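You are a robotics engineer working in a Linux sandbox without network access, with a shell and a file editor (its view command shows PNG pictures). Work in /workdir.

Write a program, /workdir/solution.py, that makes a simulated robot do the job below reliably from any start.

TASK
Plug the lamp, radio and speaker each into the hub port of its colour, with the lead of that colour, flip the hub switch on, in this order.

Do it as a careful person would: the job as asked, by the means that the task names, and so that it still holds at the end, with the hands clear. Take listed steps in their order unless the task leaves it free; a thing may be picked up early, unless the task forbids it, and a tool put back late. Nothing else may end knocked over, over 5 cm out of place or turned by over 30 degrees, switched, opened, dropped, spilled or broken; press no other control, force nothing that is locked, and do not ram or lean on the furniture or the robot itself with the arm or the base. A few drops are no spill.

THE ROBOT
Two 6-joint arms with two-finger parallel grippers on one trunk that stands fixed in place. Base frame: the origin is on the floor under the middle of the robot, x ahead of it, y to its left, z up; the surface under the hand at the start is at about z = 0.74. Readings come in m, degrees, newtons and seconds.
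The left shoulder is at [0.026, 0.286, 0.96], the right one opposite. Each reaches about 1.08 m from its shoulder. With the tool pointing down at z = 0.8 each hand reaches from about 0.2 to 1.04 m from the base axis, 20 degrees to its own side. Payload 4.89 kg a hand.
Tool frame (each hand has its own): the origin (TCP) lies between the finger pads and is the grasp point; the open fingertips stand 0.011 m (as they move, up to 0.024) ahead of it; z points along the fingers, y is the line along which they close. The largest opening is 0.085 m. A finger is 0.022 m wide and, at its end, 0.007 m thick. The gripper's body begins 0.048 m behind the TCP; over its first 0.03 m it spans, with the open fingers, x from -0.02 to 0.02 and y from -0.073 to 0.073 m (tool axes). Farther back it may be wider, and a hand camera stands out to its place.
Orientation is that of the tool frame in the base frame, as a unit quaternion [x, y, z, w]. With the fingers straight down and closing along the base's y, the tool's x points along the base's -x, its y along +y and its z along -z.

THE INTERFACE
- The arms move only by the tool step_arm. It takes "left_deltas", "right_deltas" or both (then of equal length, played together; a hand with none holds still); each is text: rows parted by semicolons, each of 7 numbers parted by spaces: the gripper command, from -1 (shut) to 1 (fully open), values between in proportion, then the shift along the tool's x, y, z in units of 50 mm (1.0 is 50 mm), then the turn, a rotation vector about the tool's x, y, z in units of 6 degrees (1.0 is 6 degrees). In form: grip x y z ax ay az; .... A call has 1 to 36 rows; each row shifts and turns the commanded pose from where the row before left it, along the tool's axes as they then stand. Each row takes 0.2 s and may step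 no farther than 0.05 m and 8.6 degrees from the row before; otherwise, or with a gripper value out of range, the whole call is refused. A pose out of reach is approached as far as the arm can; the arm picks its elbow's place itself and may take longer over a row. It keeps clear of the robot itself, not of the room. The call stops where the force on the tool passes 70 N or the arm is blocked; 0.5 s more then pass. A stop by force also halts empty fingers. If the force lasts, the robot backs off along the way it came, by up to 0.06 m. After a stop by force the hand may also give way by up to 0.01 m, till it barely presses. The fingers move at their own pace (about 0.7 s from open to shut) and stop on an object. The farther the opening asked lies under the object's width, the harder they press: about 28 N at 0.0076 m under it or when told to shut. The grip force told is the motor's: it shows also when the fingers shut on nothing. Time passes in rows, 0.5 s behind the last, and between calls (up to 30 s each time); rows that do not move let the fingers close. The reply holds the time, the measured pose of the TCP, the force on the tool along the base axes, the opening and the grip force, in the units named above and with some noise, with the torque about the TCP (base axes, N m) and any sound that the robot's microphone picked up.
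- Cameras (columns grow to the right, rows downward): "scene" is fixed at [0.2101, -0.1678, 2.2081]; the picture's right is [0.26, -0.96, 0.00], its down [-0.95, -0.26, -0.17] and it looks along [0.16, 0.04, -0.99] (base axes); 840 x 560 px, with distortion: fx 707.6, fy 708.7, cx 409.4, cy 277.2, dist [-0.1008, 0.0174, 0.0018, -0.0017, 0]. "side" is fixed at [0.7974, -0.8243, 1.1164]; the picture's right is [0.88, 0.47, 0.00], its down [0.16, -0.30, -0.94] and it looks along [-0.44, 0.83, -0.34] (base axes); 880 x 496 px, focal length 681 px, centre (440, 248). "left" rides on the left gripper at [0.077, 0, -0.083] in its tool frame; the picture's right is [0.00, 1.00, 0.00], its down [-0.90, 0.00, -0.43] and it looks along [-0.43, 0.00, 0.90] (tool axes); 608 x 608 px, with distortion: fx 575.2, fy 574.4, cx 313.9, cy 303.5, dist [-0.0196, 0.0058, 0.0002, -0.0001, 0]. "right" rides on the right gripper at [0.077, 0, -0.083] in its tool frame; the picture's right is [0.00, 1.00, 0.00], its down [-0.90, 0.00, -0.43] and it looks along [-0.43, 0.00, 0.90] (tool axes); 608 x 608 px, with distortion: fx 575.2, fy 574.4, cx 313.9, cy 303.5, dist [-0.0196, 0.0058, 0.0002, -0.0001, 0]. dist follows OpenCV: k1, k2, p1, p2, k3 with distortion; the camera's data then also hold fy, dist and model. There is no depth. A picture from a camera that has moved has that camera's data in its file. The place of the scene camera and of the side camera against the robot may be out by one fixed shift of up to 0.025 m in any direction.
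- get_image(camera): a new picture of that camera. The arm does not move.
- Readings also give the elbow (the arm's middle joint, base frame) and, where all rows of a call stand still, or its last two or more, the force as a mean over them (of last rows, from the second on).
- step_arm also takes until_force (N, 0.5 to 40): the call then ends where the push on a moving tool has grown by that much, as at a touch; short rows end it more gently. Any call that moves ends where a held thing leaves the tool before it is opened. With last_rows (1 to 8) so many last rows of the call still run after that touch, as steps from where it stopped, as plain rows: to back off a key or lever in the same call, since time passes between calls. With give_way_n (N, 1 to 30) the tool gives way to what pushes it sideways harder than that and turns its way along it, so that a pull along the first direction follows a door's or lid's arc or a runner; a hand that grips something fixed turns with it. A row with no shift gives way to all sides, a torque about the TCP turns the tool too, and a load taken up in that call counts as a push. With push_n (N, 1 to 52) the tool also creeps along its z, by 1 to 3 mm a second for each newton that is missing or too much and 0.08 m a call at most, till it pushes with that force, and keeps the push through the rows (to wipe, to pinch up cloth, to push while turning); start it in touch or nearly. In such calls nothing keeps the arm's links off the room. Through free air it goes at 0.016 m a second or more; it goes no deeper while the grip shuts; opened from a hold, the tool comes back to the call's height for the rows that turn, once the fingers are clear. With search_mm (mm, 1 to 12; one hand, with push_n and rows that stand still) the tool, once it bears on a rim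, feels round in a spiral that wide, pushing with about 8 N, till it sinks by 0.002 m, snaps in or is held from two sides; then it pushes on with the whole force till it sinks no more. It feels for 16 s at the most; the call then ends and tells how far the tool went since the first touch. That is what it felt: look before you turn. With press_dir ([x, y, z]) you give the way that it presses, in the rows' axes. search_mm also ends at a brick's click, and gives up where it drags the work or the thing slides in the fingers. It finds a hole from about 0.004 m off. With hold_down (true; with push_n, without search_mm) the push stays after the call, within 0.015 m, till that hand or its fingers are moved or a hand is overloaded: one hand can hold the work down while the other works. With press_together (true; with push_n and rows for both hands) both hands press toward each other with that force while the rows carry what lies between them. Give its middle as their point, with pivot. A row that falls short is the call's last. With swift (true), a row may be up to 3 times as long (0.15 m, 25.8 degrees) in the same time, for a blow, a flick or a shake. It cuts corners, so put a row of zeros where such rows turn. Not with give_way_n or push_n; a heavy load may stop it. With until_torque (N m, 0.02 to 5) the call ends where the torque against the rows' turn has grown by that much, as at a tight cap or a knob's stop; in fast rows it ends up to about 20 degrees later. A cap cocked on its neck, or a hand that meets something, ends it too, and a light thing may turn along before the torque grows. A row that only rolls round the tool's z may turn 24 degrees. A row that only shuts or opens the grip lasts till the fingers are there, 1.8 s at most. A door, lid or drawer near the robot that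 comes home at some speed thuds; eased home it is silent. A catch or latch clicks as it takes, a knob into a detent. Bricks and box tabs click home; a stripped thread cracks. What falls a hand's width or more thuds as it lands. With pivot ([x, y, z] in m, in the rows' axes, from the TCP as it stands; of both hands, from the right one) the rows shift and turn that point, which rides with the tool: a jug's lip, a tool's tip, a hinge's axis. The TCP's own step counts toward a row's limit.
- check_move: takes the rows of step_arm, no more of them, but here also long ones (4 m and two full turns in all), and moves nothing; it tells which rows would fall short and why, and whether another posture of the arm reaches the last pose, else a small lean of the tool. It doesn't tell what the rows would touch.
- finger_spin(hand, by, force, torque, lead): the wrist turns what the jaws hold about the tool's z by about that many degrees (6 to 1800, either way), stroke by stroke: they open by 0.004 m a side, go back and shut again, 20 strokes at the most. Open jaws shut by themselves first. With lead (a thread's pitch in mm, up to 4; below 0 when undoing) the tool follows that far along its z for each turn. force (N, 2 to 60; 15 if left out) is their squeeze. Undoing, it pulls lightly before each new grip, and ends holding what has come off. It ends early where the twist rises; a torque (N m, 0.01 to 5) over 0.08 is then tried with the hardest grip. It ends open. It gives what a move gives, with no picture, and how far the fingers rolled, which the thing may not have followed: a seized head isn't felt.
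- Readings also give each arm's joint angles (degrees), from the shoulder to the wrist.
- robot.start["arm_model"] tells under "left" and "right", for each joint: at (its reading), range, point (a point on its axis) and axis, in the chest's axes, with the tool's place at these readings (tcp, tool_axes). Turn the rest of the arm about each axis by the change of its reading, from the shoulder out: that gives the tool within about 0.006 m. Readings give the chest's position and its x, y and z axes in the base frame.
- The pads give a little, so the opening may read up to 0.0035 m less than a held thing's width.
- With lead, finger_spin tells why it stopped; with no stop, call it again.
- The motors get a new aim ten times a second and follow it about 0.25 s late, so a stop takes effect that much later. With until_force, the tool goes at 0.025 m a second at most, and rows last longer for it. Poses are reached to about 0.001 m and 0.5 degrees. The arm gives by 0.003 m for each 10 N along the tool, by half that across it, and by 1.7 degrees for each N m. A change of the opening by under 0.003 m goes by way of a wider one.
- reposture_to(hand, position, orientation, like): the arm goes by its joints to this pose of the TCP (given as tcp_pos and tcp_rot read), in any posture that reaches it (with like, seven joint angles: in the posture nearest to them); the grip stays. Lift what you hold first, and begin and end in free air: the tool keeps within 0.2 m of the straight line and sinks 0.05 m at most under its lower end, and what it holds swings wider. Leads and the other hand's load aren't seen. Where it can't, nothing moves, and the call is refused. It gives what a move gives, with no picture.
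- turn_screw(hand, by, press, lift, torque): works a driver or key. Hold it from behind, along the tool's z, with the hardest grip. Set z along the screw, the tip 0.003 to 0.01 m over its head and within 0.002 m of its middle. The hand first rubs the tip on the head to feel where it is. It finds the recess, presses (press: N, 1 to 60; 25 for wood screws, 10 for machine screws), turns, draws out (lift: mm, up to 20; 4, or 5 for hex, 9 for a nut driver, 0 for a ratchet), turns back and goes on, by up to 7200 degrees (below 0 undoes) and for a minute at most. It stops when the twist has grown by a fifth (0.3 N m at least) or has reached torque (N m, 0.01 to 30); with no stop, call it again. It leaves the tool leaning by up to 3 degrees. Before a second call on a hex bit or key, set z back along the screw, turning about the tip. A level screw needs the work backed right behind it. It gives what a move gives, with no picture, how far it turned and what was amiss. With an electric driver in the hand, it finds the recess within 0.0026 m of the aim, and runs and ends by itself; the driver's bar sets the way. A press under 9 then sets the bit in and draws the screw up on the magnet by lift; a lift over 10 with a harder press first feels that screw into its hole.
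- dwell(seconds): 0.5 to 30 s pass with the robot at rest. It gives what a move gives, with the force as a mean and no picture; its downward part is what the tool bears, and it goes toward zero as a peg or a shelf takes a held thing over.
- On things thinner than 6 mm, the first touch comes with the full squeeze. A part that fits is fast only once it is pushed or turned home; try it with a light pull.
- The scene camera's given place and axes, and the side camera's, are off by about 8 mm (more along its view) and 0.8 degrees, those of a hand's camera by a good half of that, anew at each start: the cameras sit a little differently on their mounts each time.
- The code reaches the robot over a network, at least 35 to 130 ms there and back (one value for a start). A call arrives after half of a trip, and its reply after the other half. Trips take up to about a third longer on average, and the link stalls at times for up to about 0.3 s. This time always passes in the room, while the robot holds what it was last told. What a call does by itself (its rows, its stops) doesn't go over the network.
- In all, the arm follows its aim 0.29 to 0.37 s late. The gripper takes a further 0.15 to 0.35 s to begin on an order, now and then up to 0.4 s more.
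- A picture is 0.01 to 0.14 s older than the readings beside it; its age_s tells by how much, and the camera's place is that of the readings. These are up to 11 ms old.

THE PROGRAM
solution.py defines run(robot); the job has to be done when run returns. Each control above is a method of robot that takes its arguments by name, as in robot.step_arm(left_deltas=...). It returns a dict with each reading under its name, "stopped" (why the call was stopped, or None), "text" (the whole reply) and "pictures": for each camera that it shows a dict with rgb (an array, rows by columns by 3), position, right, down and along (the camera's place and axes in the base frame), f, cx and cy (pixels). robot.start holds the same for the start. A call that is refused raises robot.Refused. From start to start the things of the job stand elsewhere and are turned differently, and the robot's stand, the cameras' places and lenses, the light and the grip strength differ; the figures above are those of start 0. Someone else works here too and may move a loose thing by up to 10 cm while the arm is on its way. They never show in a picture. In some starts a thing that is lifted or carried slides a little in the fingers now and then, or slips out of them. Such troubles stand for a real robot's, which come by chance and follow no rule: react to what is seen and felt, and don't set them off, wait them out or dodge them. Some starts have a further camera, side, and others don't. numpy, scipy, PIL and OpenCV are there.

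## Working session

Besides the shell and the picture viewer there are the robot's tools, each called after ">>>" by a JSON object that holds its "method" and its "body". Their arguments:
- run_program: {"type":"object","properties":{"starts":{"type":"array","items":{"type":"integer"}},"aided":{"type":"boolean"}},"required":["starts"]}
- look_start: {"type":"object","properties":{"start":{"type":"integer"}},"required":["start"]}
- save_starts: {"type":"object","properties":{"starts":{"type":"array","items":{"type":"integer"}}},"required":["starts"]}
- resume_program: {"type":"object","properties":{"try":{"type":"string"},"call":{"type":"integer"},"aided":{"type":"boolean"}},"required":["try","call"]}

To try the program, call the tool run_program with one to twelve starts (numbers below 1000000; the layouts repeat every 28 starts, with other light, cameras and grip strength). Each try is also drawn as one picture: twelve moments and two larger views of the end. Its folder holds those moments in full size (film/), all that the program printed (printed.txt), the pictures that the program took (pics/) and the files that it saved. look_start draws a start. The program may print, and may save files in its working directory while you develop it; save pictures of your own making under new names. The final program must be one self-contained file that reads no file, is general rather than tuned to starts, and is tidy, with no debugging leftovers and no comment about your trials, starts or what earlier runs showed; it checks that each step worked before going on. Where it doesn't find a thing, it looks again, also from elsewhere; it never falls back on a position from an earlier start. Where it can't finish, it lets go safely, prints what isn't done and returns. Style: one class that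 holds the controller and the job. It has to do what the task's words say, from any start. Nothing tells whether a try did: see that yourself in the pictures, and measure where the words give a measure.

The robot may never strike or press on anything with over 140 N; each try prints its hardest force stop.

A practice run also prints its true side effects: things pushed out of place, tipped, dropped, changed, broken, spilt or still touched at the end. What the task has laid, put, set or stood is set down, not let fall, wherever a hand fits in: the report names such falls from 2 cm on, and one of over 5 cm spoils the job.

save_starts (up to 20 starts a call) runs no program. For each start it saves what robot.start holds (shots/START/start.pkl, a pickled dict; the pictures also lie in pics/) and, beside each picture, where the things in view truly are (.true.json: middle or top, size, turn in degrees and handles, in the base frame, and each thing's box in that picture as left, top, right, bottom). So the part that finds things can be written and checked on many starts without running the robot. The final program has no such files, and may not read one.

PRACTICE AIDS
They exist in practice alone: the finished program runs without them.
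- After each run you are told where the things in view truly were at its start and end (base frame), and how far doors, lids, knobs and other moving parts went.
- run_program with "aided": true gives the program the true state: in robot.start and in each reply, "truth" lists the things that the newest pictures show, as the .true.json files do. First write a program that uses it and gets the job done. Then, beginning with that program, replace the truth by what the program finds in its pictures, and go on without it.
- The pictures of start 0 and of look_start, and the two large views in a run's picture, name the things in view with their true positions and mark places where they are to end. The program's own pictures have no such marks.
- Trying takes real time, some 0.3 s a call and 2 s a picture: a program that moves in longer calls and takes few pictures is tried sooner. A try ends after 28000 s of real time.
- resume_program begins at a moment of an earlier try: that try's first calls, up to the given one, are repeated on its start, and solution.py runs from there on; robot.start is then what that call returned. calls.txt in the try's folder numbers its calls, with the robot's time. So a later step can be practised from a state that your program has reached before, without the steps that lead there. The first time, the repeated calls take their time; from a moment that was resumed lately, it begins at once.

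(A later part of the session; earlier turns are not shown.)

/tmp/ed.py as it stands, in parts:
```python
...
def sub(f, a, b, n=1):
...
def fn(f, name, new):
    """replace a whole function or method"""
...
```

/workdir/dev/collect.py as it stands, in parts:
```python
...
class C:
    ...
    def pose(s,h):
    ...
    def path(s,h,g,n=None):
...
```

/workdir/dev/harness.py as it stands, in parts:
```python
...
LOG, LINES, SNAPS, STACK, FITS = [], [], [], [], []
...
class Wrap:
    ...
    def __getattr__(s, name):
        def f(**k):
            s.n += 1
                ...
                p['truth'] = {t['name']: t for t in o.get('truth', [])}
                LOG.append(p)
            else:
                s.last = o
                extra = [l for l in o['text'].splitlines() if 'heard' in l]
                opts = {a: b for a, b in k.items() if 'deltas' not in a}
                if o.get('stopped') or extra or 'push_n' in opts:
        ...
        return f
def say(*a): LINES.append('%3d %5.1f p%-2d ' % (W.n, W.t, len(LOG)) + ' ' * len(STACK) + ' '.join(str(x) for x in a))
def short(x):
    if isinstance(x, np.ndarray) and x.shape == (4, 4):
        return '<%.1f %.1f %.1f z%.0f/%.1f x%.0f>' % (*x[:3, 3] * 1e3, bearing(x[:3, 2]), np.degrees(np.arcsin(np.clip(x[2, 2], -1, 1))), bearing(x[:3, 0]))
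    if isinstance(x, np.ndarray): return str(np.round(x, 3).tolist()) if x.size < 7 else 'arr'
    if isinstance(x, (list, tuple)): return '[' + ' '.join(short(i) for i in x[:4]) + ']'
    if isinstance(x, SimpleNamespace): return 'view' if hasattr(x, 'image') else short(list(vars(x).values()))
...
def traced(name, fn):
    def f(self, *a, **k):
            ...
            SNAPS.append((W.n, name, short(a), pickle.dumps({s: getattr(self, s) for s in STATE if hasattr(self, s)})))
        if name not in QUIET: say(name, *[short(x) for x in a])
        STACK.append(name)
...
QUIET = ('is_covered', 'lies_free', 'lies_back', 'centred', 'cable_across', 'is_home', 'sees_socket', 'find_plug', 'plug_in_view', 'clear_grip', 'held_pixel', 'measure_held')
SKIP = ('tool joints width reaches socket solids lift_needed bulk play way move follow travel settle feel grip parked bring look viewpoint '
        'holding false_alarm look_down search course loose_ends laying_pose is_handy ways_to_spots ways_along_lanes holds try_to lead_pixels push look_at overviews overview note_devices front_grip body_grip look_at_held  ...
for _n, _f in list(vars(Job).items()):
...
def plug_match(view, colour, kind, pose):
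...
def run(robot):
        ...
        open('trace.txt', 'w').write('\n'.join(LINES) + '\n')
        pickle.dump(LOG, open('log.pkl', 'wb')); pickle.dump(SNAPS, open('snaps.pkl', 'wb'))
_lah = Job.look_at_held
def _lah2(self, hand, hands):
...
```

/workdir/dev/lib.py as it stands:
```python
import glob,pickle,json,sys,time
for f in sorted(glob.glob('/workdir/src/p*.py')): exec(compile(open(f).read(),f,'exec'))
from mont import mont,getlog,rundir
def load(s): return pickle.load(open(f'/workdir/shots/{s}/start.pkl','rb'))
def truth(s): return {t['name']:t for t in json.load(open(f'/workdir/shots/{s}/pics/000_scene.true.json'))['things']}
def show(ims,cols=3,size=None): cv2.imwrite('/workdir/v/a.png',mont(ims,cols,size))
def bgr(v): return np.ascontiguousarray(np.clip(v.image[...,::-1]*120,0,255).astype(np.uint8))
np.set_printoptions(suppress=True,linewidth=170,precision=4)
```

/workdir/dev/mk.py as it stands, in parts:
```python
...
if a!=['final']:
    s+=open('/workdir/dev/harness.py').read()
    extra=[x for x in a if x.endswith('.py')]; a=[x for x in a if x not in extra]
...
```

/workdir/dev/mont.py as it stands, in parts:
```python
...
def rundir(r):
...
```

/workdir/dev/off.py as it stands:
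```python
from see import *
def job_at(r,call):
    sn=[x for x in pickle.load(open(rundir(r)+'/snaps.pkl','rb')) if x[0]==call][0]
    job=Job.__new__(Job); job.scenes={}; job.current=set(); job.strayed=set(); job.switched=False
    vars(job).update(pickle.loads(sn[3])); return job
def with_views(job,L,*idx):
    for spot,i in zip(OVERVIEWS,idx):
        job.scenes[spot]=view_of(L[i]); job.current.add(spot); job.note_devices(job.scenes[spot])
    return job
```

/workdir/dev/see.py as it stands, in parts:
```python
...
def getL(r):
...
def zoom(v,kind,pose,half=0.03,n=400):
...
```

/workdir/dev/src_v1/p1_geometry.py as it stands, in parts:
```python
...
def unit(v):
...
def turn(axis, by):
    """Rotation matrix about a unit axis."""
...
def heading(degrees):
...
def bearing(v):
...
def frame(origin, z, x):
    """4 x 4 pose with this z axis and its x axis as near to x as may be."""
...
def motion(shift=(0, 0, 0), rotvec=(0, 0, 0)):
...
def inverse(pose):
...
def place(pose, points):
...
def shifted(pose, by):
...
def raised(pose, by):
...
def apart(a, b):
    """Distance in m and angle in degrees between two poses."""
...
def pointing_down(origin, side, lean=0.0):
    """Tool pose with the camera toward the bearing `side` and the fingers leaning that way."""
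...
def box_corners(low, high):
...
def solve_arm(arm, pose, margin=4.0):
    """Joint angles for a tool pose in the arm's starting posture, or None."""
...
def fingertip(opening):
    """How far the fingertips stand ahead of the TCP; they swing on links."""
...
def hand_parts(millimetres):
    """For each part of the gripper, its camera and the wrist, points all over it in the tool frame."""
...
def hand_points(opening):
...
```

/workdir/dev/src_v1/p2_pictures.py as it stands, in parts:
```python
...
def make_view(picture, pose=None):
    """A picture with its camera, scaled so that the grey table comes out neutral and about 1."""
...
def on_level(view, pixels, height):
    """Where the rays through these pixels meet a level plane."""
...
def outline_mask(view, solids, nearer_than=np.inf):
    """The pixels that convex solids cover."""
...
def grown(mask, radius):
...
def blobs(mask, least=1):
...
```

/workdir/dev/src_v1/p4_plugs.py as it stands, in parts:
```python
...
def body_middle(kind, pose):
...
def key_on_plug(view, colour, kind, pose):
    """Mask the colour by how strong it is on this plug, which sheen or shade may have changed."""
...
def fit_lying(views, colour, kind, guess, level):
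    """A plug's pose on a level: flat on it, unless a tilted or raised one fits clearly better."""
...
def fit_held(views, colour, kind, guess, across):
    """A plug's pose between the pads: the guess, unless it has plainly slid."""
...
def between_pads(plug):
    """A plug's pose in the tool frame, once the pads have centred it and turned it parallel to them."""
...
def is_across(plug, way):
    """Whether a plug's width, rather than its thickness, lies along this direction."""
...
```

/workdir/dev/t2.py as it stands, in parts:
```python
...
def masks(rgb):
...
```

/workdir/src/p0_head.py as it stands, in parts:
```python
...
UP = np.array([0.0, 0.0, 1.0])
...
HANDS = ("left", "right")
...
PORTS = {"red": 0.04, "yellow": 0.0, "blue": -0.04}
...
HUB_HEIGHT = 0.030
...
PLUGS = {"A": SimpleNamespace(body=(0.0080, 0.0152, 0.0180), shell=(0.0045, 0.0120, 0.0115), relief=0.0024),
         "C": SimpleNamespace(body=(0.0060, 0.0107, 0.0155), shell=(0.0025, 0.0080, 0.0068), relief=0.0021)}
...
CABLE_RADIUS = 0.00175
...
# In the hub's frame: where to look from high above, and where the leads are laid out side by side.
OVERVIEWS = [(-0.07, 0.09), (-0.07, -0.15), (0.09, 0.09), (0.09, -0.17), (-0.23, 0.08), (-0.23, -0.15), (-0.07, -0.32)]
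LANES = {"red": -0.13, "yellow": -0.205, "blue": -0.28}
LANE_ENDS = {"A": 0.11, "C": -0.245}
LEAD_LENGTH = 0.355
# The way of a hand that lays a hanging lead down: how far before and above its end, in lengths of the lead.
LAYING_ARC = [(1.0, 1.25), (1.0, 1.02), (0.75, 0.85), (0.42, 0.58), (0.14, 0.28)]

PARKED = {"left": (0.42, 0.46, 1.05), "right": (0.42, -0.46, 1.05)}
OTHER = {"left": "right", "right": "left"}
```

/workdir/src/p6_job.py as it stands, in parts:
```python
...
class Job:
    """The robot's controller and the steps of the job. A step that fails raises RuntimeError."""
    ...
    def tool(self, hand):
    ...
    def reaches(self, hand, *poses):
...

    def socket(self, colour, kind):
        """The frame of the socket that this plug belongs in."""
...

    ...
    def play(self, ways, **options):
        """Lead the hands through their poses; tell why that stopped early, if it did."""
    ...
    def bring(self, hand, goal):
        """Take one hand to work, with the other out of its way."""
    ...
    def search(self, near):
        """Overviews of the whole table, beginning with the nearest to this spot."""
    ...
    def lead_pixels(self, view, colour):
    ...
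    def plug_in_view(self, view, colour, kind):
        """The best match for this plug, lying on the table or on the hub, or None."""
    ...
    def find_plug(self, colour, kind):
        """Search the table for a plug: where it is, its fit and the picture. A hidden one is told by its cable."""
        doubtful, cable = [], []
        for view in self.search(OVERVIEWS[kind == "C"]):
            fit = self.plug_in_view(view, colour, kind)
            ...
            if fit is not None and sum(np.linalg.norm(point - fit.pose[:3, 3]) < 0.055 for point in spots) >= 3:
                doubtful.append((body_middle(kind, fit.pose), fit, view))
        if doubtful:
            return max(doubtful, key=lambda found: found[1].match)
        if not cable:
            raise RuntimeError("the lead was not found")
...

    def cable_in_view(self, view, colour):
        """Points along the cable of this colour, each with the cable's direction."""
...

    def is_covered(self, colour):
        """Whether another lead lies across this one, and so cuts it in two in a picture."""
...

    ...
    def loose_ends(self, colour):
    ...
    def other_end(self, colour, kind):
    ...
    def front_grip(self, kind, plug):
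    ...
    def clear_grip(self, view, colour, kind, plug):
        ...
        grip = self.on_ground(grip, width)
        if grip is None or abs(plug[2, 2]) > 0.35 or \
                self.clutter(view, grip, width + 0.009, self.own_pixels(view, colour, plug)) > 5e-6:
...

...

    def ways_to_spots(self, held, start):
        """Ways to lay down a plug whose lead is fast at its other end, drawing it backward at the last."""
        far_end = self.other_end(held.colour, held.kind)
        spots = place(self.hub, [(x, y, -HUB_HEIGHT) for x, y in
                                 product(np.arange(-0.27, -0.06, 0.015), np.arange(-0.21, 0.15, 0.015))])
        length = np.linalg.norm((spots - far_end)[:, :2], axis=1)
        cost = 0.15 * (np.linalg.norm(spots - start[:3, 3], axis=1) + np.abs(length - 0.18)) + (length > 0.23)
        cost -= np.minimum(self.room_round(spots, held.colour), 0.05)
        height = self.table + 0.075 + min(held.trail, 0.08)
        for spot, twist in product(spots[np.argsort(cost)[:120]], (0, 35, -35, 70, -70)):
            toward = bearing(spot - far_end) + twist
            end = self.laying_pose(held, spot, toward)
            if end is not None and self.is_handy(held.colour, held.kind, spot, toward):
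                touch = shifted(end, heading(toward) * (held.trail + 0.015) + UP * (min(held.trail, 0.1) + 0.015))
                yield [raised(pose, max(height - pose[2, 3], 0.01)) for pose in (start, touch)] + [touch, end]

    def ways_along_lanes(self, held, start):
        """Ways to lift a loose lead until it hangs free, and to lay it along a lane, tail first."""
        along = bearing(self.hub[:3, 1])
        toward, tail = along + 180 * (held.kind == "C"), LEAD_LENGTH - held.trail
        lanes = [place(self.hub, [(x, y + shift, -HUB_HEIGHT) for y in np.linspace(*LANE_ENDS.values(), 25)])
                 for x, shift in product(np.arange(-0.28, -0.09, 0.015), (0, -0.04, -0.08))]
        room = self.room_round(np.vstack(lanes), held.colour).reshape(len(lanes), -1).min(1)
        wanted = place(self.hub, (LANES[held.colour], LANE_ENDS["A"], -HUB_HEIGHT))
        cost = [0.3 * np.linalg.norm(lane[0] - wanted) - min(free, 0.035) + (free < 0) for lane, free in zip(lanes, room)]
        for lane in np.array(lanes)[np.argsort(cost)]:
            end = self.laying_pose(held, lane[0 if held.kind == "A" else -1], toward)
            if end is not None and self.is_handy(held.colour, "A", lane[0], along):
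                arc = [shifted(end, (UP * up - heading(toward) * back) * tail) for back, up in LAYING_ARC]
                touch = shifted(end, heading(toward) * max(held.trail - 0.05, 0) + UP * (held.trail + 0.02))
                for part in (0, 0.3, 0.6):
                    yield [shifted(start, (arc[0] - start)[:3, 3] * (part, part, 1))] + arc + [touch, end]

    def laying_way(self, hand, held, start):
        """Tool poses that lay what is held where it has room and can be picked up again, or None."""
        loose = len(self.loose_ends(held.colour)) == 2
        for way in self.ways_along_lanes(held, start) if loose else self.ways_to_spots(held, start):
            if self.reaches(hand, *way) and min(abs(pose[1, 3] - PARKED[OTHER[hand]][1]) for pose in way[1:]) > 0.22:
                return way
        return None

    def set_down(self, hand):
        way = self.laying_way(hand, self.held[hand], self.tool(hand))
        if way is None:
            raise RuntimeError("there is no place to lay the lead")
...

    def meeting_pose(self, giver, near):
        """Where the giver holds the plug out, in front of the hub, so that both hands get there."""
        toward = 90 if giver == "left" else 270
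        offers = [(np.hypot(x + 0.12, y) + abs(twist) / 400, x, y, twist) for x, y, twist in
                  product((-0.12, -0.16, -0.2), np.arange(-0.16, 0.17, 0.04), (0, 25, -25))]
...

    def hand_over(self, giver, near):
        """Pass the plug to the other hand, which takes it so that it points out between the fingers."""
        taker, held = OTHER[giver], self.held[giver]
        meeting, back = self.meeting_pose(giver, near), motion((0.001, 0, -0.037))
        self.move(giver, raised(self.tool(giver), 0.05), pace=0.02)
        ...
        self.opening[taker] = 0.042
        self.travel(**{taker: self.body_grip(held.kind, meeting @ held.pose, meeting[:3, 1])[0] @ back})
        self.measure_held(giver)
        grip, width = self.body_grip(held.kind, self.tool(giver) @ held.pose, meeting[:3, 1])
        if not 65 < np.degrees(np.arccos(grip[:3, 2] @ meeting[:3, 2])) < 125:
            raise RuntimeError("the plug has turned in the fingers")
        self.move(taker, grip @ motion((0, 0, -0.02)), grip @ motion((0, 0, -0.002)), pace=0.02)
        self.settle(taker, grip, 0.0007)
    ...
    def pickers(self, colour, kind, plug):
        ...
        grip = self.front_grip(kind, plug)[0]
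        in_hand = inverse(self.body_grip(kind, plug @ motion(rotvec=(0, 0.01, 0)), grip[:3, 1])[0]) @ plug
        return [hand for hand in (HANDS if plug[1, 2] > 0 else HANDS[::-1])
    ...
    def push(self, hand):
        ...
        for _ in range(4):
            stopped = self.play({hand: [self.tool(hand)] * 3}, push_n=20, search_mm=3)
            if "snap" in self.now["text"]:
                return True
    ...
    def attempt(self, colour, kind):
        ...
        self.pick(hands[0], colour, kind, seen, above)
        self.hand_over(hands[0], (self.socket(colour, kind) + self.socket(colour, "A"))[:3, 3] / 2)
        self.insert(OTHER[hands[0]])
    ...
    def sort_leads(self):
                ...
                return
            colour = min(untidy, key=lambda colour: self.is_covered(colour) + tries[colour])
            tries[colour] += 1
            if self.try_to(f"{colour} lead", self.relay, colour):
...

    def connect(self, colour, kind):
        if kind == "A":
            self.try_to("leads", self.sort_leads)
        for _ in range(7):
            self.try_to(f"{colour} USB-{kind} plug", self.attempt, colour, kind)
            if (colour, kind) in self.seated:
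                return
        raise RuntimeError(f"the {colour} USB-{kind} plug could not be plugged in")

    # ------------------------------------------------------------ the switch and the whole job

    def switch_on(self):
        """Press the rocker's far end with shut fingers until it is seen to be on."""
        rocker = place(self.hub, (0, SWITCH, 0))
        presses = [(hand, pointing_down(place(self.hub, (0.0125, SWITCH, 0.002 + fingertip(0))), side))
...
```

View /workdir/runs/021_start19/film.png

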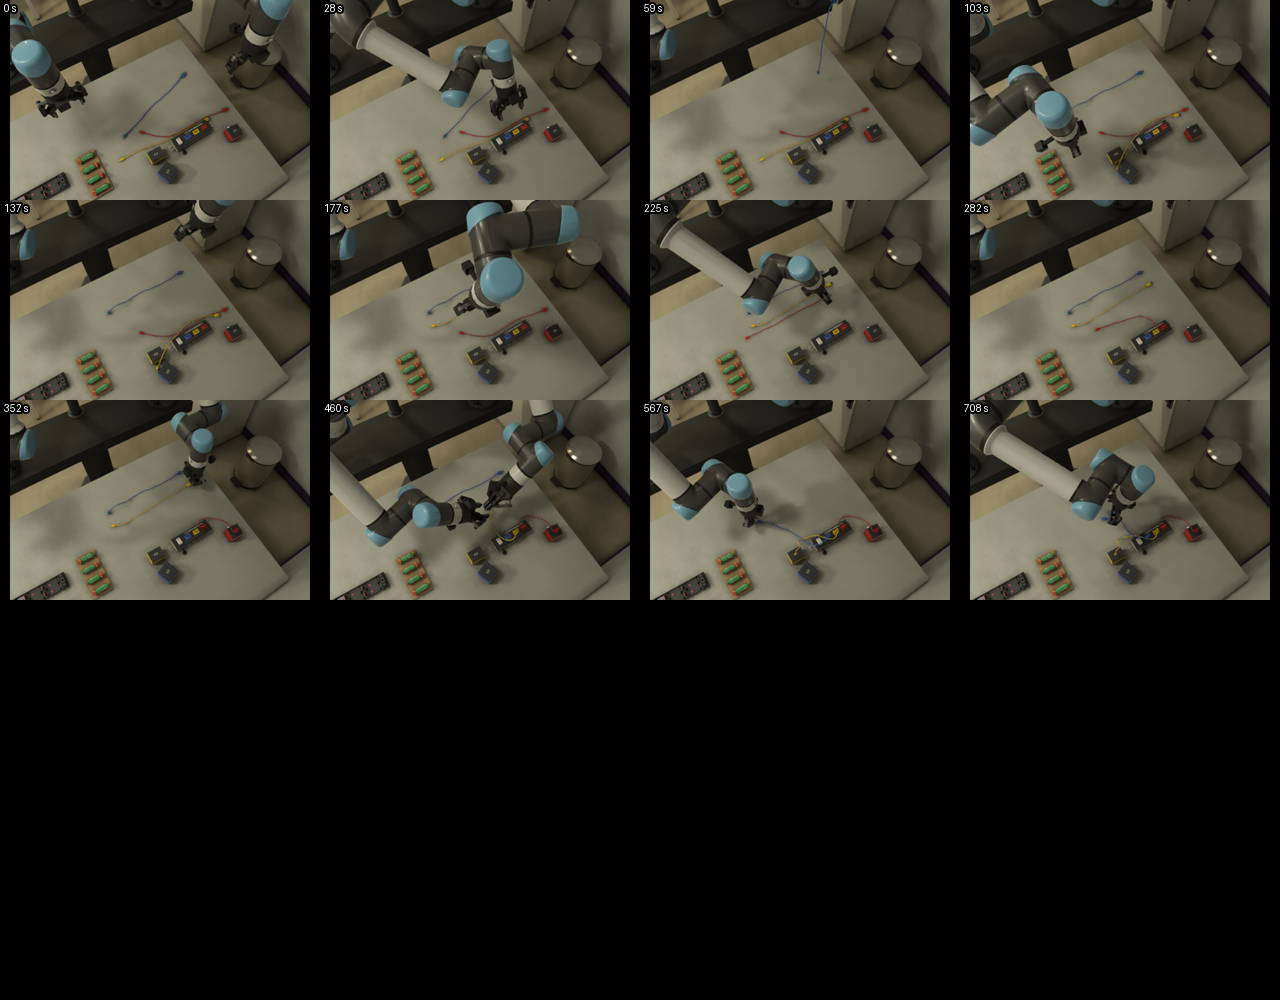

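```bash
cd /workdir && python3 - <<'E'
import sys; sys.path.insert(0,'dev')
from lib import *
n='354_right 356_right 368_left 369_right 385_right 387_right 395_left 396_right 416_right 419_right 435_right 437_right 445_left 446_right'.split()
ims=[]
for x in n:
    im=cv2.imread(f'runs/021_start19/pics/{x}.png'); cv2.putText(im,x,(5,25),0,0.9,(255,255,255),2); ims.append(im)
show(ims,4,450)
E
```

```text
(no output)
```

View /workdir/v/a.png

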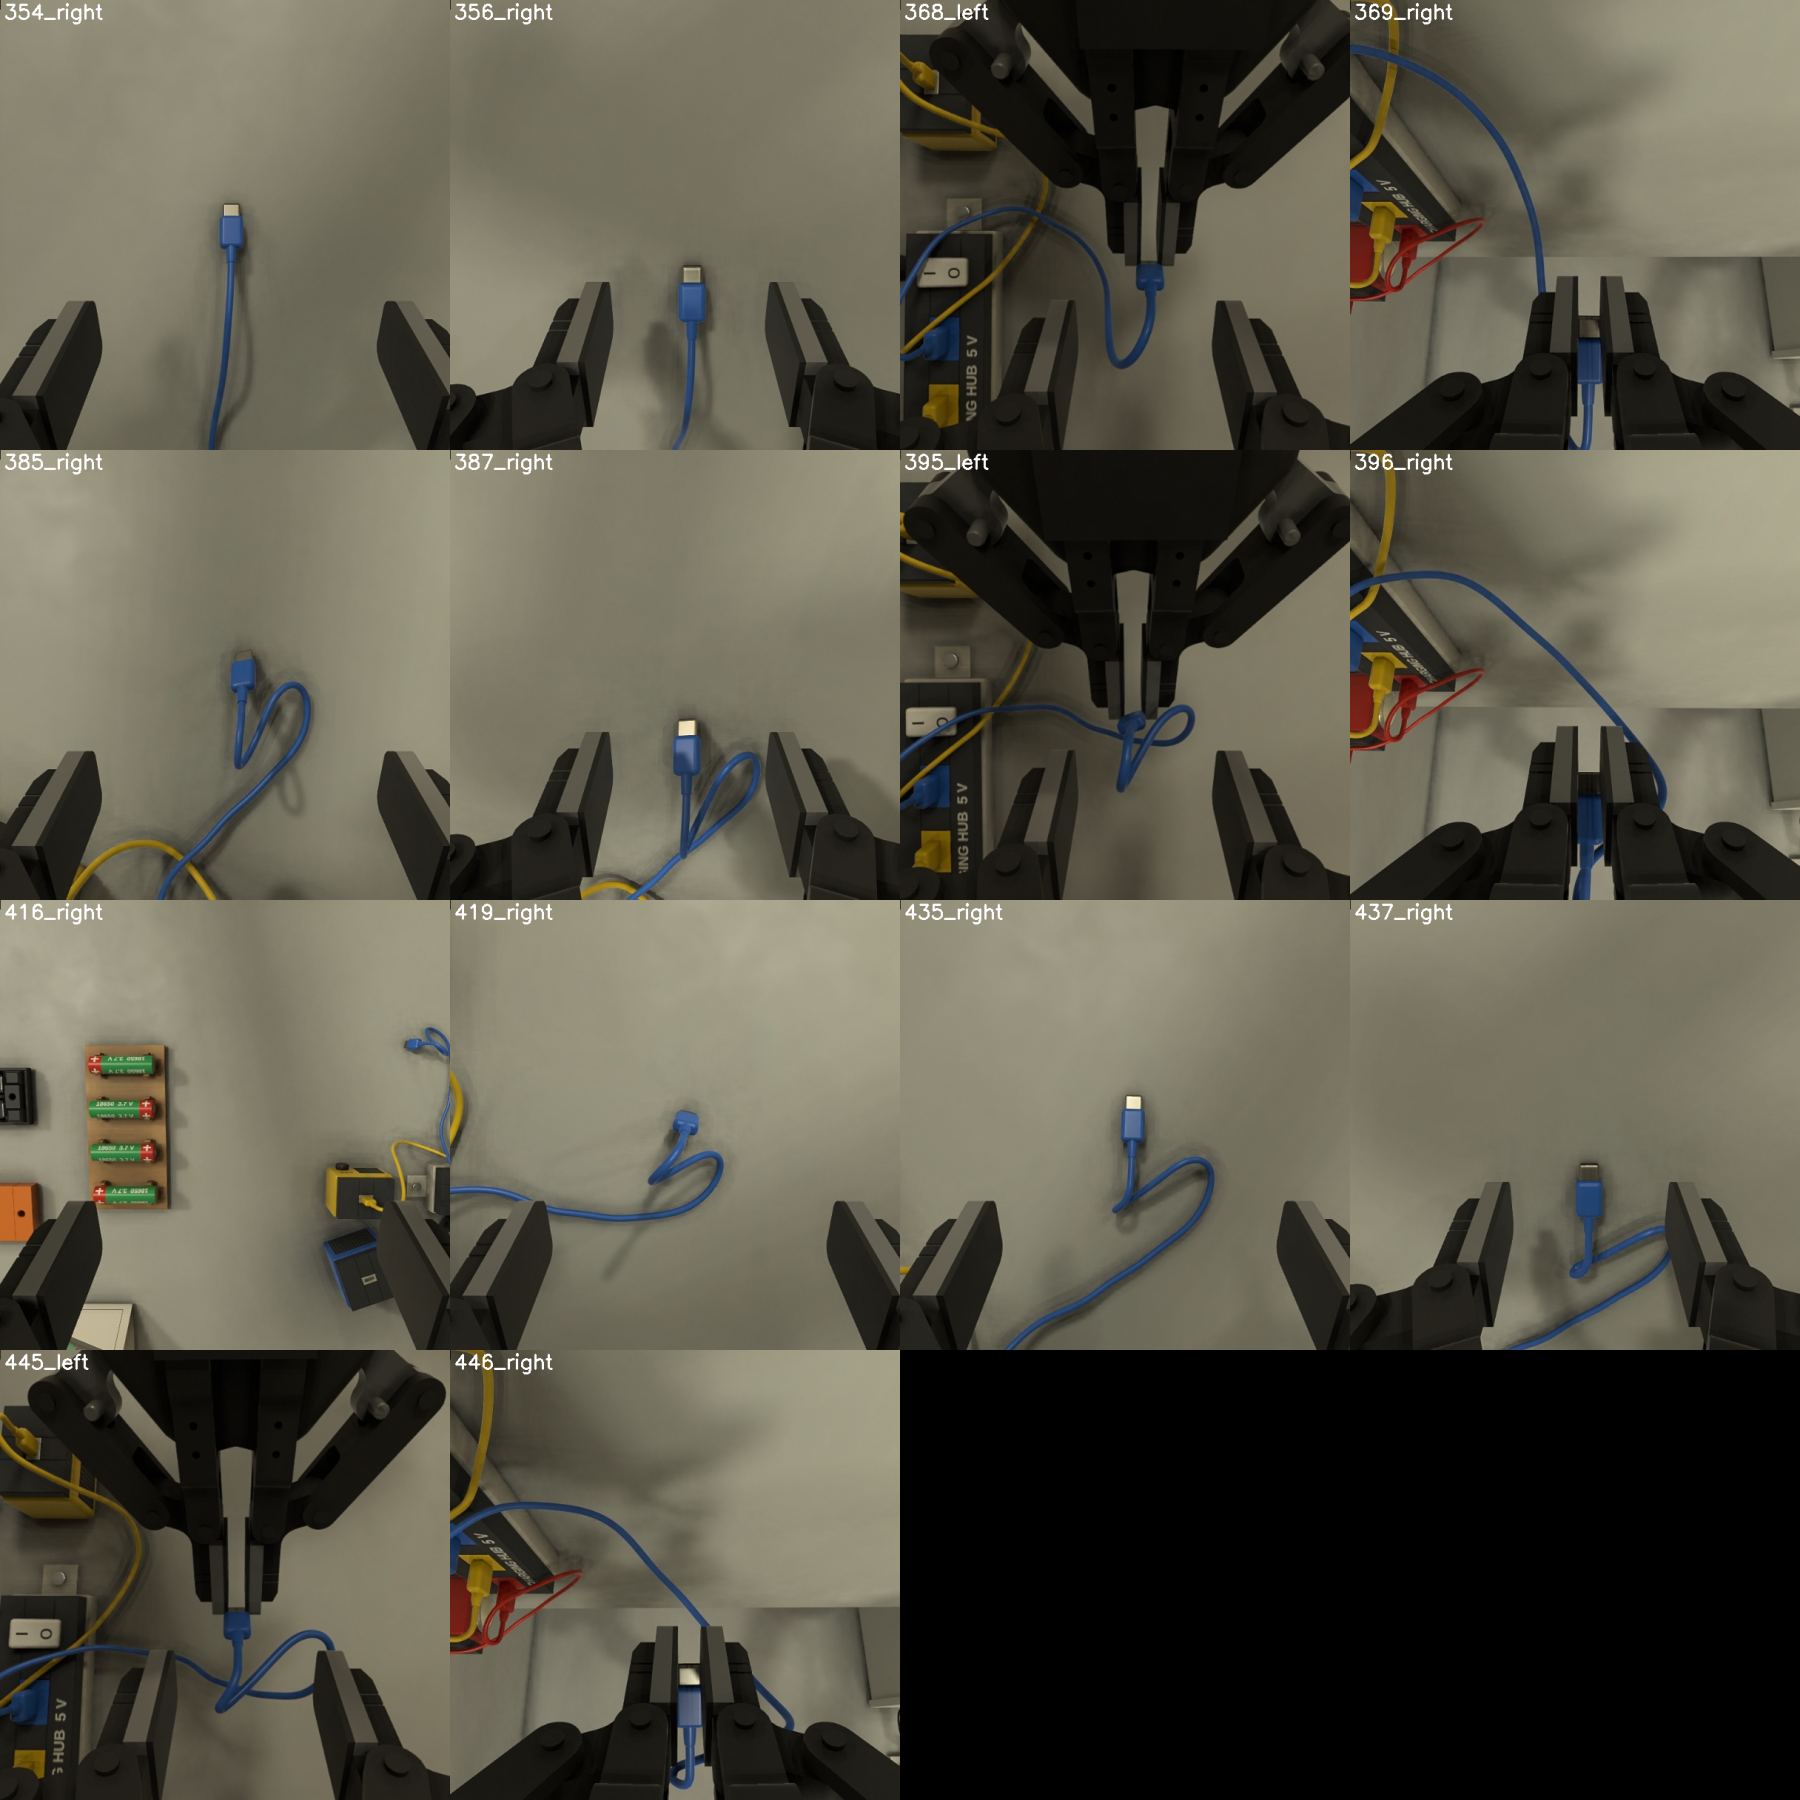

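```bash
cd /workdir && cat > dev/t16.py <<'E'
from off import *
job=job_at('19_19',[x[0] for x in pickle.load(open(rundir('19_19')+'/snaps.pkl','rb'))][0])
st=load(19); job.now=st
nom={h:inverse(job.tool(h))@make_view(st['pictures'][h]).pose for h in HANDS}
def V(n):
    h=n.split('_')[1]; j=json.load(open(f'/workdir/runs/021_start19/pics/{n}.json')); p=dict(st['pictures'][h]); 
    p.update({k:np.array(j[k]) for k in ('position','right','down','along') if k in j}); p['rgb']=cv2.imread(f'/workdir/runs/021_start19/pics/{n}.png')[...,::-1]
    v=make_view(p); tool=v.pose@inverse(nom[h]); v.pose=tool@job.mounts[h]; return v,tool
import os
print([f for f in os.listdir('/workdir/runs/021_start19/pics') if f.startswith('368')], list(json.load(open('/workdir/runs/021_start19/pics/368_left.json'))))
ims=[]
for a,b,c,d in (('354_right','356_right','368_left','369_right'),('385_right','387_right','395_left','396_right'),('435_right','437_right','445_left','446_right')):
    va,_=V(a); vb,_=V(b); job.seated={}; f=job.plug_in_view(va,'blue','C'); key_on_plug(vb,'blue','C',f.pose)
    plug=fit_lying([va,vb],'blue','C',f.pose,job.table); g,w=job.front_grip('C',plug); g=job.on_ground(g,w)
    held=between_pads(inverse(g)@plug); print('lying',plug[:3,3],'tilt',np.degrees(np.arcsin(plug[2,2])),'held',held[:3,3])
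    vc,_=V(c); vd,tool=V(d)
    for v in (vc,vd): v.blind=grown(outline_mask(v,[place(tool,s) for s in hand_parts(8)[:-3]],place(inverse(v.pose),body_middle('C',tool@held))[2]+0.004),3)
    p=fit_held([vc,vd],'blue','C',tool@held,tool[:3,1]); q=inverse(tool)@p
    print('  now',q[:3,3],'z',q[:3,2],'angle',np.degrees(np.arccos(q[2,2])),[plug_match(v,'blue','C',p) for v in (vc,vd)])
    ims+=[zoom(vb,'C',plug),zoom(vc,'C',p),zoom(vd,'C',p)]
show(ims,3,330)
E
cd dev && python3 t16.py
```

```text
['368_left.json', '368_left.png'] ['position', 'right', 'down', 'along', 'f', 'cx', 'cy', 'fy', 'dist', 'model', 'age_s']
lying [ 0.5317 -0.0827  0.7443] tilt -18.083016278844482 held [-0.012   0.      0.0206]
  now [-0.015  -0.0007  0.022 ] z [0.903  0.0003 0.4297] angle 64.5503526873283 [np.float64(0.9785714285714285), np.float64(1.0)]
lying [0.6008 0.0333 0.7471] tilt -19.06790090180922 held [-0.012  -0.      0.0185]
  now [-0.0157 -0.0015  0.0191] z [ 0.8494 -0.026   0.5272] angle 58.18440769301703 [np.float64(0.5524079320113314), np.float64(0.9383561643835616)]
lying [0.5741 0.013  0.7429] tilt -0.080303584466581 held [-0.012   0.      0.0219]
  now [-0.014  -0.0004  0.0228] z [ 0.9713 -0.0252  0.2367] angle 76.3083034816355 [np.float64(0.9862542955326461), np.float64(1.0)]
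```

```bash
cd /workdir && cat > dev/t17.py <<'E'
from off import *
from scipy.spatial import cKDTree
job=job_at('21_4',17)
for kind in 'AC':
  o=[]
  for d in (-30,-15,0,10,20,25,30,35):
    m=pointing_down(np.array([0.5,0,0.9]),90,-45)
    held=frame((-0.012,0,0.021),(np.cos(np.radians(d)),0,np.sin(np.radians(d))),np.array([0,0,-1.]))
    g,w=job.body_grip(kind,m@held,m[:3,1])
    A=place(m,hand_points(PLUGS[kind].shell[1])); P=hand_parts(42)
    far=cKDTree(A).query(place(g,np.vstack(P[-3:])))[0].min(); near=cKDTree(A).query(place(g,np.vstack(hand_parts(int(w*1000))[:-3])))[0].min()
    o.append('%d: %.0f/%.1f'%(90-d,far*1e3,near*1e3))
  print(kind,o)
# reach at height with tilt
for hubx,huby in ((.645,-.03),(.745,-.03),(.745,.07),(.795,.12),(.745,.17),(.645,.17)):
  for hand in HANDS:
    o=[]
    for x,y,side in ((-0.13,-0.30,90),(-0.13,0.15,270),(-0.28,-0.3,90),(-0.28,0.15,270)):
        p=pointing_down(np.array([hubx+x,huby+y,1.19]),side); out=unit((p[:3,3]-job.arms[hand].point[0])*[1,1,0])
        ok=[t for t in (0,10,20,30,40) if job.reaches(hand,frame(p[:3,3],*(turn(np.cross(out,UP),np.radians(t))@p[:3,[2,0]]).T))]
        o.append(ok[0] if ok else None)
    print(hubx,huby,hand,o,end=' | ')
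  print()
E
cd dev && python3 t17.py
```

```text
A ['120: 80/7.5', '105: 80/8.4', '90: 56/9.2', '80: 35/6.0', '70: 13/2.9', '65: 1/1.7', '60: 2/1.8', '55: 2/1.6']
C ['120: 79/6.3', '105: 79/7.2', '90: 55/8.1', '80: 34/4.9', '70: 11/1.7', '65: 2/1.0', '60: 3/1.1', '55: 2/1.1']
0.645 -0.03 left [20, 0, 10, 0] | 0.645 -0.03 right [0, 0, 0, 0] | 
0.745 -0.03 left [40, 0, 20, 0] | 0.745 -0.03 right [0, 10, 0, 0] | 
0.745 0.07 left [20, 0, 0, 0] | 0.745 0.07 right [0, 20, 0, 0] | 
0.795 0.12 left [20, 0, 0, 0] | 0.795 0.12 right [0, 30, 0, 20] | 
0.745 0.17 left [10, 0, 0, 0] | 0.745 0.17 right [0, 30, 0, 20] | 
0.645 0.17 left [0, 0, 0, 0] | 0.645 0.17 right [0, 20, 0, 10] | 
```

```bash
cd /workdir && python3 - <<'E'
import sys; sys.path.insert(0,'dev')
from ed import *
J='p6_job.py'
sub('p0_head.py','''OVERVIEWS = [(-0.07, 0.09), (-0.07, -0.15),''','''OVERVIEWS = [(-0.09, 0.09), (-0.09, -0.15),''')
sub('p0_head.py','''LANES = {"red": -0.13, "yellow": -0.205, "blue": -0.28}
LANE_ENDS = {"A": 0.11, "C": -0.245}
LEAD_LENGTH = 0.355''','''LANES = {"red": -0.125, "yellow": -0.2, "blue": -0.275}
LANE_ENDS = {"A": 0.12, "C": -0.265}
LEAD_LENGTH = 0.385''')
sub('p0_head.py','[(1.0, 1.25), (1.0, 1.02), (0.75, 0.85), (0.42, 0.58), (0.14, 0.28)]','[(1.06, 1.18), (1.03, 1.0), (0.63, 0.82), (0.3, 0.55), (0.1, 0.25)]')
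sub(J,'''    def socket(self, colour, kind):''','''    def stretched(self, hand, pose):
        """A pose high over the table, with the hand leaning outward if the arm is too short for it otherwise."""
        across = unit(np.cross(pose[:3, 3] - self.arms[hand].point[0], UP))
        poses = [frame(pose[:3, 3], *(turn(across, lean) @ pose[:3, [2, 0]]).T) for lean in np.radians((0, 12, 24, 36))]
        return next((leaning for leaning in poses if self.reaches(hand, leaning)), pose)

    def socket(self, colour, kind):''')
sub(J,'''                doubtful.append((body_middle(kind, fit.pose), fit, view))
''','''                doubtful.append((body_middle(kind, fit.pose), fit, view))
            if doubtful and count:
                break
''')
sub(J,'for view in self.search(OVERVIEWS[kind == "C"]):','for count, view in enumerate(self.search(OVERVIEWS[kind == "C"])):')
fn(J,'is_covered','''
    def covered_length(self, view, colour, end):
        """How much of a lead, taken by this end, would be drawn from under another one that cuts it in the picture."""
        others = grown(np.any([self.lead_pixels(view, name) for name in PORTS if name != colour], axis=0), 3)
        pieces = [on_level(view, np.argwhere(piece)[:, ::-1], self.table)
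                  for piece in blobs(self.lead_pixels(view, colour), 15) if np.any(piece & others)]
        if len(pieces) < 2:
            return 0.0
        return max(LEAD_LENGTH - min((np.linalg.norm(piece - end, axis=1) for piece in pieces), key=np.min).max(), 0.1)
''')
fn(J,'ways_to_spots','''
    def ways_to_spots(self, held, start):
        """Ways, with their costs, to lay down a plug whose lead is fast at its other end."""
        far_end = self.other_end(held.colour, held.kind)
        spots = place(self.hub, [(x, y, -HUB_HEIGHT) for x, y in
                                 product(np.arange(-0.27, -0.06, 0.015), np.arange(-0.3, 0.15, 0.015))])
        length = np.linalg.norm((spots - far_end)[:, :2], axis=1)
        cost = 0.1 * np.linalg.norm(spots - start[:3, 3], axis=1) + 0.25 * (0.29 - length) + (length > 0.29)
        cost -= np.minimum(self.room_round(spots, held.colour), 0.04)
        height = self.table + 0.075 + min(held.trail, 0.08)
        for best, twist in product(np.argsort(cost)[:120], (0, 35, -35, 70, -70)):
            toward = bearing(spots[best] - far_end) + twist
            end = self.laying_pose(held, spots[best], toward)
            if end is not None and self.is_handy(held.colour, held.kind, spots[best], toward):
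                touch = shifted(end, heading(toward) * (held.trail + 0.015) + UP * (min(held.trail, 0.1) + 0.015))
                way = [raised(pose, max(height - pose[2, 3], 0.01)) for pose in (start, touch)]
                yield cost[best] - cost.min(), way + [touch, end]
''')
fn(J,'ways_along_lanes','''
    def ways_along_lanes(self, held, start):
        """Ways, with their costs, to lift a loose lead until it hangs free and lay it along a lane, tail first."""
        along = bearing(self.hub[:3, 1])
        toward, tail = along + 180 * (held.kind == "C"), LEAD_LENGTH - held.trail
        offsets = np.array(list(product(np.arange(-0.275, -0.09, 0.015), (0, -0.03, -0.06))))
        lanes = place(self.hub, [[(x, y + shift, -HUB_HEIGHT) for y in np.linspace(*LANE_ENDS.values(), 40)]
                                 for x, shift in offsets])
        room = np.minimum(self.room_round(lanes.reshape(-1, 3), held.colour), 0.035).reshape(len(lanes), -1)
        cost = 0.2 * np.abs(offsets - (LANES[held.colour], 0)).sum(1) - room.min(1) - room.mean(1) + (room.min(1) < 0)
        for best in np.argsort(cost):
            end = self.laying_pose(held, lanes[best, 0 if held.kind == "A" else -1], toward)
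            if end is not None and self.is_handy(held.colour, "A", lanes[best, 0], along):
                arc = [shifted(end, (UP * up - heading(toward) * back) * tail) for back, up in LAYING_ARC]
                touch = shifted(end, heading(toward) * max(held.trail - 0.05, 0) + UP * (held.trail + 0.02))
                for part in (0, 0.3, 0.6):
                    lifted = shifted(start, (arc[0] - start)[:3, 3] * (part, part, 1))
                    yield cost[best] - cost.min(), [lifted, *arc, touch, end]
''')
fn(J,'laying_way','''
    def laying_way(self, hand, held, start):
        """The cost and the poses of a way that lays what is held where it has room and can be picked up again."""
        loose = len(self.loose_ends(held.colour)) == 2
        for cost, way in self.ways_along_lanes(held, start) if loose else self.ways_to_spots(held, start):
            way = [self.stretched(hand, pose) if pose[2, 3] > self.table + 0.17 else pose for pose in way]
            if self.reaches(hand, *way) and min(abs(pose[1, 3] - PARKED[OTHER[hand]][1]) for pose in way[1:]) > 0.22:
                return cost, way
        return np.inf, None
''')
sub(J,"way = self.laying_way(hand, self.held[hand], self.tool(hand))\n","way = self.laying_way(hand, self.held[hand], self.tool(hand))[1]\n")
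fn(J,'holds','''
    def holds(self, colour):
        """Ways to take hold of a lead near a loose end, by the plug's body or by the cable, the best first."""
        found = []
        for kind in self.loose_ends(colour):
            near, lying, view = self.find_plug(colour, kind)
            offers, own = [], grown(view.masks[colour], 3)
            if lying is not None and lying.match > 0.85:
                toward = bearing(lying.pose[:3, 2])
                offers.append((0.0, near, toward, PLUGS[kind].body[is_across(lying.pose, heading(toward + 90))]))
                own |= outline_mask(view, [place(lying.pose, box_corners((-0.002, -0.005, -0.03), (0.002, 0.005, 0.01)))])
            for point, way in self.cable_in_view(view, colour):
                trail = np.linalg.norm(point - near)
                if 0.026 < trail < 0.18:
                    offers.append((trail, point, bearing(way * np.sign(way @ (near - point))), 2 * CABLE_RADIUS))
            burden = 0.5 * self.covered_length(view, colour, near) + 0.02 * (kind == "C")
            for trail, point, toward, width in offers:
                grip = self.on_ground(pointing_down(point + UP * (fingertip(width) - 0.004), toward), width + 0.002)
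                if grip is not None:
                    cost = burden + trail + 3000 * self.clutter(view, grip, width + 0.015, own)
                    found.append(SimpleNamespace(colour=colour, kind=kind, trail=trail, point=point, toward=toward,
                                                 width=width, origin=grip[:3, 3], cost=cost, lean=0))
        return sorted(found, key=lambda hold: hold.cost)
''')
fn(J,'relay','''
    def relay_plans(self, hold):
        """The ways in which either hand can take this hold and lay the lead down, as (cost, hand, grip, held)."""
        for (rank, hand), side in product(enumerate(self.hands_for(hold.point)), (0, 180)):
            grip = pointing_down(hold.origin, hold.toward + side)
            held = SimpleNamespace(**vars(hold), side=side, pose=inverse(grip) @ frame(hold.point, heading(hold.toward), UP))
            cost, way = self.laying_way(hand, held, grip) if self.reaches(hand, grip, raised(grip, 0.1)) else (0, None)
            if way and abs(solve_arm(self.arms[hand], grip)[5] - solve_arm(self.arms[hand], way[-1])[5]) < 3.3:
                yield hold.cost + 3 * cost + 0.001 * rank, hand, grip, held

    def relay(self, colour):
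        """Take hold of a lead near a loose end and lay it down in a better place."""
        plans = []
        for hold in self.holds(colour)[:12]:
            if all(plan[0] > hold.cost + 0.03 for plan in plans):
                plans += self.relay_plans(hold)
        if not plans:
            raise RuntimeError("the lead cannot be taken hold of")
        _, hand, grip, held = min(plans, key=lambda plan: plan[0])
        self.opening[hand] = 0.045
        self.bring(hand, raised(grip, 0.05))
        grip = self.centred(hand, held, grip)
        self.pinch(hand, grip, held.width + 0.011, 0.0008, held.width + (0.002 if held.trail else 0.01))
        held.width = self.width(hand)
        self.held[hand] = held
        self.set_down(hand)
''')
fn(J,'body_grip','''
    def body_grip(self, kind, plug, giver):
        """The tool pose and the width at which a hand takes a plug's body from behind, about square to the giver.

        The plug sits in the pads' lower corner, so that its cable bends away before it gets over their tops.
        """
        pitch = np.arctan2(plug[:3, 2] @ giver[:3, 2], plug[:3, 2] @ giver[:3, 0])
        way = turn(giver[:3, 1], pitch - np.clip(pitch, -0.35, 0.17)) @ plug[:3, 2]
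        flat = is_across(plug, giver[:3, 1])
        width, side = PLUGS[kind].body[flat], np.cross(plug[:3, int(flat)], way)
        pose = frame(place(plug, (0, 0, -0.45 * PLUGS[kind].body[2])), way, side * np.sign(-side @ giver[:3, 2]))
        return pose @ motion((0.007, 0, -fingertip(width))), width
''')
sub(J,"self.body_grip(held.kind, meeting @ held.pose, meeting[:3, 1])","self.body_grip(held.kind, meeting @ held.pose, meeting)")
sub(J,"self.body_grip(held.kind, self.tool(giver) @ held.pose, meeting[:3, 1])","self.body_grip(held.kind, self.tool(giver) @ held.pose, self.tool(giver))")
sub(J,"self.body_grip(kind, plug @ motion(rotvec=(0, 0.01, 0)), grip[:3, 1])","self.body_grip(kind, plug, grip)")
sub(J,'''        if not 65 < np.degrees(np.arccos(grip[:3, 2] @ meeting[:3, 2])) < 125:
            raise RuntimeError("the plug has turned in the fingers")
''','''        if grip[:3, 2] @ (self.tool(giver) @ held.pose)[:3, 2] < np.cos(np.radians(22)):
            raise RuntimeError("the plug has turned in the fingers")
        self.opening[taker] = width + 0.014
''')
sub(J,'''    def meeting_pose(self, giver, near):
        """Where the giver holds the plug out, in front of the hub, so that both hands get there."""
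        toward = 90 if giver == "left" else 270
''','''    def meeting_pose(self, giver):
        """Where the giver holds the plug out in front of the hub, its cable toward its port, for both hands to reach."""
        toward = 90 if giver == "left" else 270
        near = self.socket(self.held[giver].colour, "A")[:3, 3] + 0.13 * heading(toward)
''')
sub(J,"def hand_over(self, giver, near):","def hand_over(self, giver):")
sub(J,"self.meeting_pose(giver, near)","self.meeting_pose(giver)")
sub(J,"self.hand_over(hands[0], (self.socket(colour, kind) + self.socket(colour, \"A\"))[:3, 3] / 2)","self.hand_over(hands[0])")
sub(J,"abs(plug[2, 2]) > 0.35","abs(plug[2, 2]) > 0.4")
sub(J,'''            stopped = self.play({hand: [self.tool(hand)] * 3}, push_n=20, search_mm=3)
''','''            stopped = self.play({hand: [self.tool(hand)] * 3}, push_n=20, search_mm=3,
                                press_dir=self.held[hand].pose[:3, 2].tolist())
''')
sub(J,"            colour = min(untidy, key=lambda colour: self.is_covered(colour) + tries[colour])\n",
"""            costs = [min((hold.cost for hold in self.holds(colour)), default=1) + 0.1 * tries[colour] + 0.02 * rank
                     for rank, colour in enumerate(untidy)]
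            colour = untidy[np.argmin(costs)]
""")
fn(J,'connect','''
    def connect(self, colour, kind):
        """Plug one end of a lead in; after two failures in a row, begin afresh by laying it down anew."""
        if kind == "A":
            self.try_to("leads", self.sort_leads)
        name, failures = f"{colour} USB-{kind} plug", 0
        for _ in range(9):
            if failures == 2:
                self.try_to(name, self.relay, colour)
            failures = 0 if self.try_to(name, self.attempt, colour, kind) else failures % 2 + 1
            if (colour, kind) in self.seated:
                return
        raise RuntimeError(f"the {name} could not be plugged in")
''')
s=open('dev/harness.py').read()
s=s.replace("holds try_to","holds stretched relay_plans covered_length try_to")
s=s.replace("def say(*a): LINES.append('%3d %5.1f p%-2d ' % (W.n, W.t, len(LOG)) + ' ' * len(STACK) + ' '.join(str(x) for x in a))",
"def say(*a):\n    LINES.append('%3d %5.1f p%-2d ' % (W.n, W.t, len(LOG)) + ' ' * len(STACK) + ' '.join(str(x) for x in a))\n    with open('trace.txt', 'a') as f: f.write(LINES[-1] + '\\n')\n    if W.t > LIMIT[0]: LIMIT[0] = 1e9; raise KeyboardInterrupt\nLIMIT = [900]")
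s=s.replace("        if name not in QUIET: say(","            pickle.dump(SNAPS, open('snaps.pkl', 'wb'))\n        if name not in QUIET: say(")
s=s.replace("opts = {a: b for a, b in k.items() if 'deltas' not in a}","opts = {a: b for a, b in k.items() if 'deltas' not in a and a != 'press_dir'}")
s=s.replace("                LOG.append(p)\n","                LOG.append(p)\n                if len(LOG) % 8 == 0: pickle.dump(LOG, open('log.pkl', 'wb'))\n")
s+='''_settle = Job.settle
def _settle2(self, hand, goal, within=0.0005):
    _settle(self, hand, goal, within); d, t = apart(self.tool(hand), goal)
    if d > within or t > 0.6: say('unsettled', hand, np.round(place(inverse(goal), self.tool(hand)[:3, 3]) * 1e3, 1), '%.1f' % t, np.round(self.now[hand + '_contact_force']))
Job.settle = _settle2
_sd = Job.set_down
def _sd2(self, hand):
    h = self.held[hand]; w = self.laying_way(hand, h, self.tool(hand))[1]
    if w: say('lay', h.kind, '%.3f' % h.trail, '%.3f' % getattr(h, 'cost', 0), np.round(place(inverse(self.hub), w[-1][:3, 3])[:2], 3))
    _sd(self, hand)
Job.set_down = _sd2
'''
open('dev/harness.py','w').write(s)
E
python3 dev/mk.py; python3 dev/lint.py
cat > dev/t18.py <<'E'
from off import *
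import types
for r,call,ij in (('21_4',17,(8,9)),('21_4',17,(11,12)),('21_4',17,(14,15)),('20_3',17,(8,9))):
    L=getL(r); job=with_views(job_at(r,call),L,*ij); job.look_down=lambda *a: None
    for c in PORTS:
        t=time.time(); H=job.holds(c); print(r,ij,c,[(h.kind,round(h.trail,3),round(h.cost,3)) for h in H[:3]],end=' ')
        if H:
            P=list(job.relay_plans(H[0])); print([(round(p[0],3),p[1],p[3].side,np.round(place(inverse(job.hub),job.laying_way(p[1],p[3],p[2])[1][-1][:3,3])[:2],3).tolist()) for p in P[:2]],'%.1f'%(time.time()-t))
g=pointing_down(np.array([0.5,0,0.9]),90,-45)
for d in (0,25):
    held=frame((-0.012,0,0.021),(np.cos(np.radians(d)),0,np.sin(np.radians(d))),np.array([0,0,-1.]))
    t,w=job.body_grip('C',g@held,g); print(np.degrees(np.arccos(t[:3,2]@g[:3,2])),t[:3,0],(inverse(t)@g@held)[:3,2:].T)
E
cd dev; python3 t18.py | sed 's/np.float64//g'
```

```text
unused []
lines 1679 long [520, 837, 875, 918, 991, 1029, 1290, 1318, 1358, 1671]
21_4 (8, 9) red [('A', 0.0, (0.073)), ('A', (0.03), (0.104)), ('A', (0.036), (0.109))] [((0.073), 'left', 0, [-0.17, 0.114]), ((0.073), 'left', 180, [-0.17, 0.114])] 2.0
21_4 (8, 9) yellow [('A', 0.0, (0.0)), ('C', 0.0, (0.02)), ('A', (0.031), (0.031))] [((0.0), 'left', 0, [-0.2, 0.114]), ((0.0), 'left', 180, [-0.2, 0.114])] 1.9
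21_4 (8, 9) blue [('C', 0.0, (0.147)), ('C', (0.029), (0.176)), ('C', (0.035), (0.182))] [((0.147), 'right', 0, [-0.275, -0.259]), ((0.147), 'right', 180, [-0.275, -0.259])] 2.2
21_4 (11, 12) red [('A', 0.0, (0.065)), ('A', (0.026), (0.091)), ('A', (0.03), (0.095))] [((0.065), 'left', 0, [-0.155, 0.114]), ((0.065), 'left', 180, [-0.155, 0.114])] 1.8
21_4 (11, 12) yellow [('A', 0.0, (0.0)), ('C', 0.0, (0.02)), ('A', (0.028), (0.028))] [((0.0), 'left', 0, [-0.2, 0.114]), ((0.0), 'left', 180, [-0.2, 0.114])] 2.5
21_4 (11, 12) blue [('A', 0.0, (0.029)), ('A', (0.116), (0.116)), ('A', (0.121), (0.121))] [((0.029), 'left', 0, [-0.17, 0.114]), ((0.029), 'left', 180, [-0.17, 0.114])] 2.5
21_4 (14, 15) red [('A', 0.0, (0.11)), ('A', (0.026), (0.136)), ('A', (0.031), (0.158))] [((0.11), 'left', 180, [-0.125, 0.114]), ((0.111), 'right', 180, [-0.125, 0.114])] 3.8
21_4 (14, 15) yellow [('C', (0.049), (0.256)), ('C', (0.049), (0.256)), ('C', (0.049), (0.256))] [((0.256), 'left', 180, [-0.14, -0.21]), ((0.257), 'right', 180, [-0.14, -0.21])] 2.2
21_4 (14, 15) blue [('C', 0.0, (0.02)), ('C', (0.03), (0.05)), ('C', (0.034), (0.054))] [((0.02), 'right', 0, [-0.14, -0.259]), ((0.02), 'right', 180, [-0.14, -0.259])] 2.2
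20_3 (8, 9) red [('C', 0.0, (0.02)), ('C', (0.029), (0.049)), ('C', (0.035), (0.055))] [((0.02), 'right', 0, [-0.23, -0.259]), ((0.02), 'right', 180, [-0.23, -0.259])] 3.1
20_3 (8, 9) yellow [('C', 0.0, (0.104)), ('A', 0.0, (0.112)), ('A', (0.028), (0.14))] [((0.104), 'right', 0, [-0.23, -0.259]), ((0.104), 'right', 180, [-0.23, -0.259])] 1.9
20_3 (8, 9) blue [('A', 0.0, (0.0)), ('C', 0.0, (0.02)), ('A', (0.027), (0.027))] [((0.001), 'right', 0, [-0.275, 0.114]), ((0.001), 'right', 180, [-0.275, 0.114])] 8.5
90.0 [0.     0.7071 0.7071] [[ 0.     -0.      1.    ]
 [-0.007  -0.      0.0313]]
80.25971748277601 [0.     0.8165 0.5773] [[-0.2632 -0.      0.9647]
 [-0.0088  0.      0.031 ]]
```

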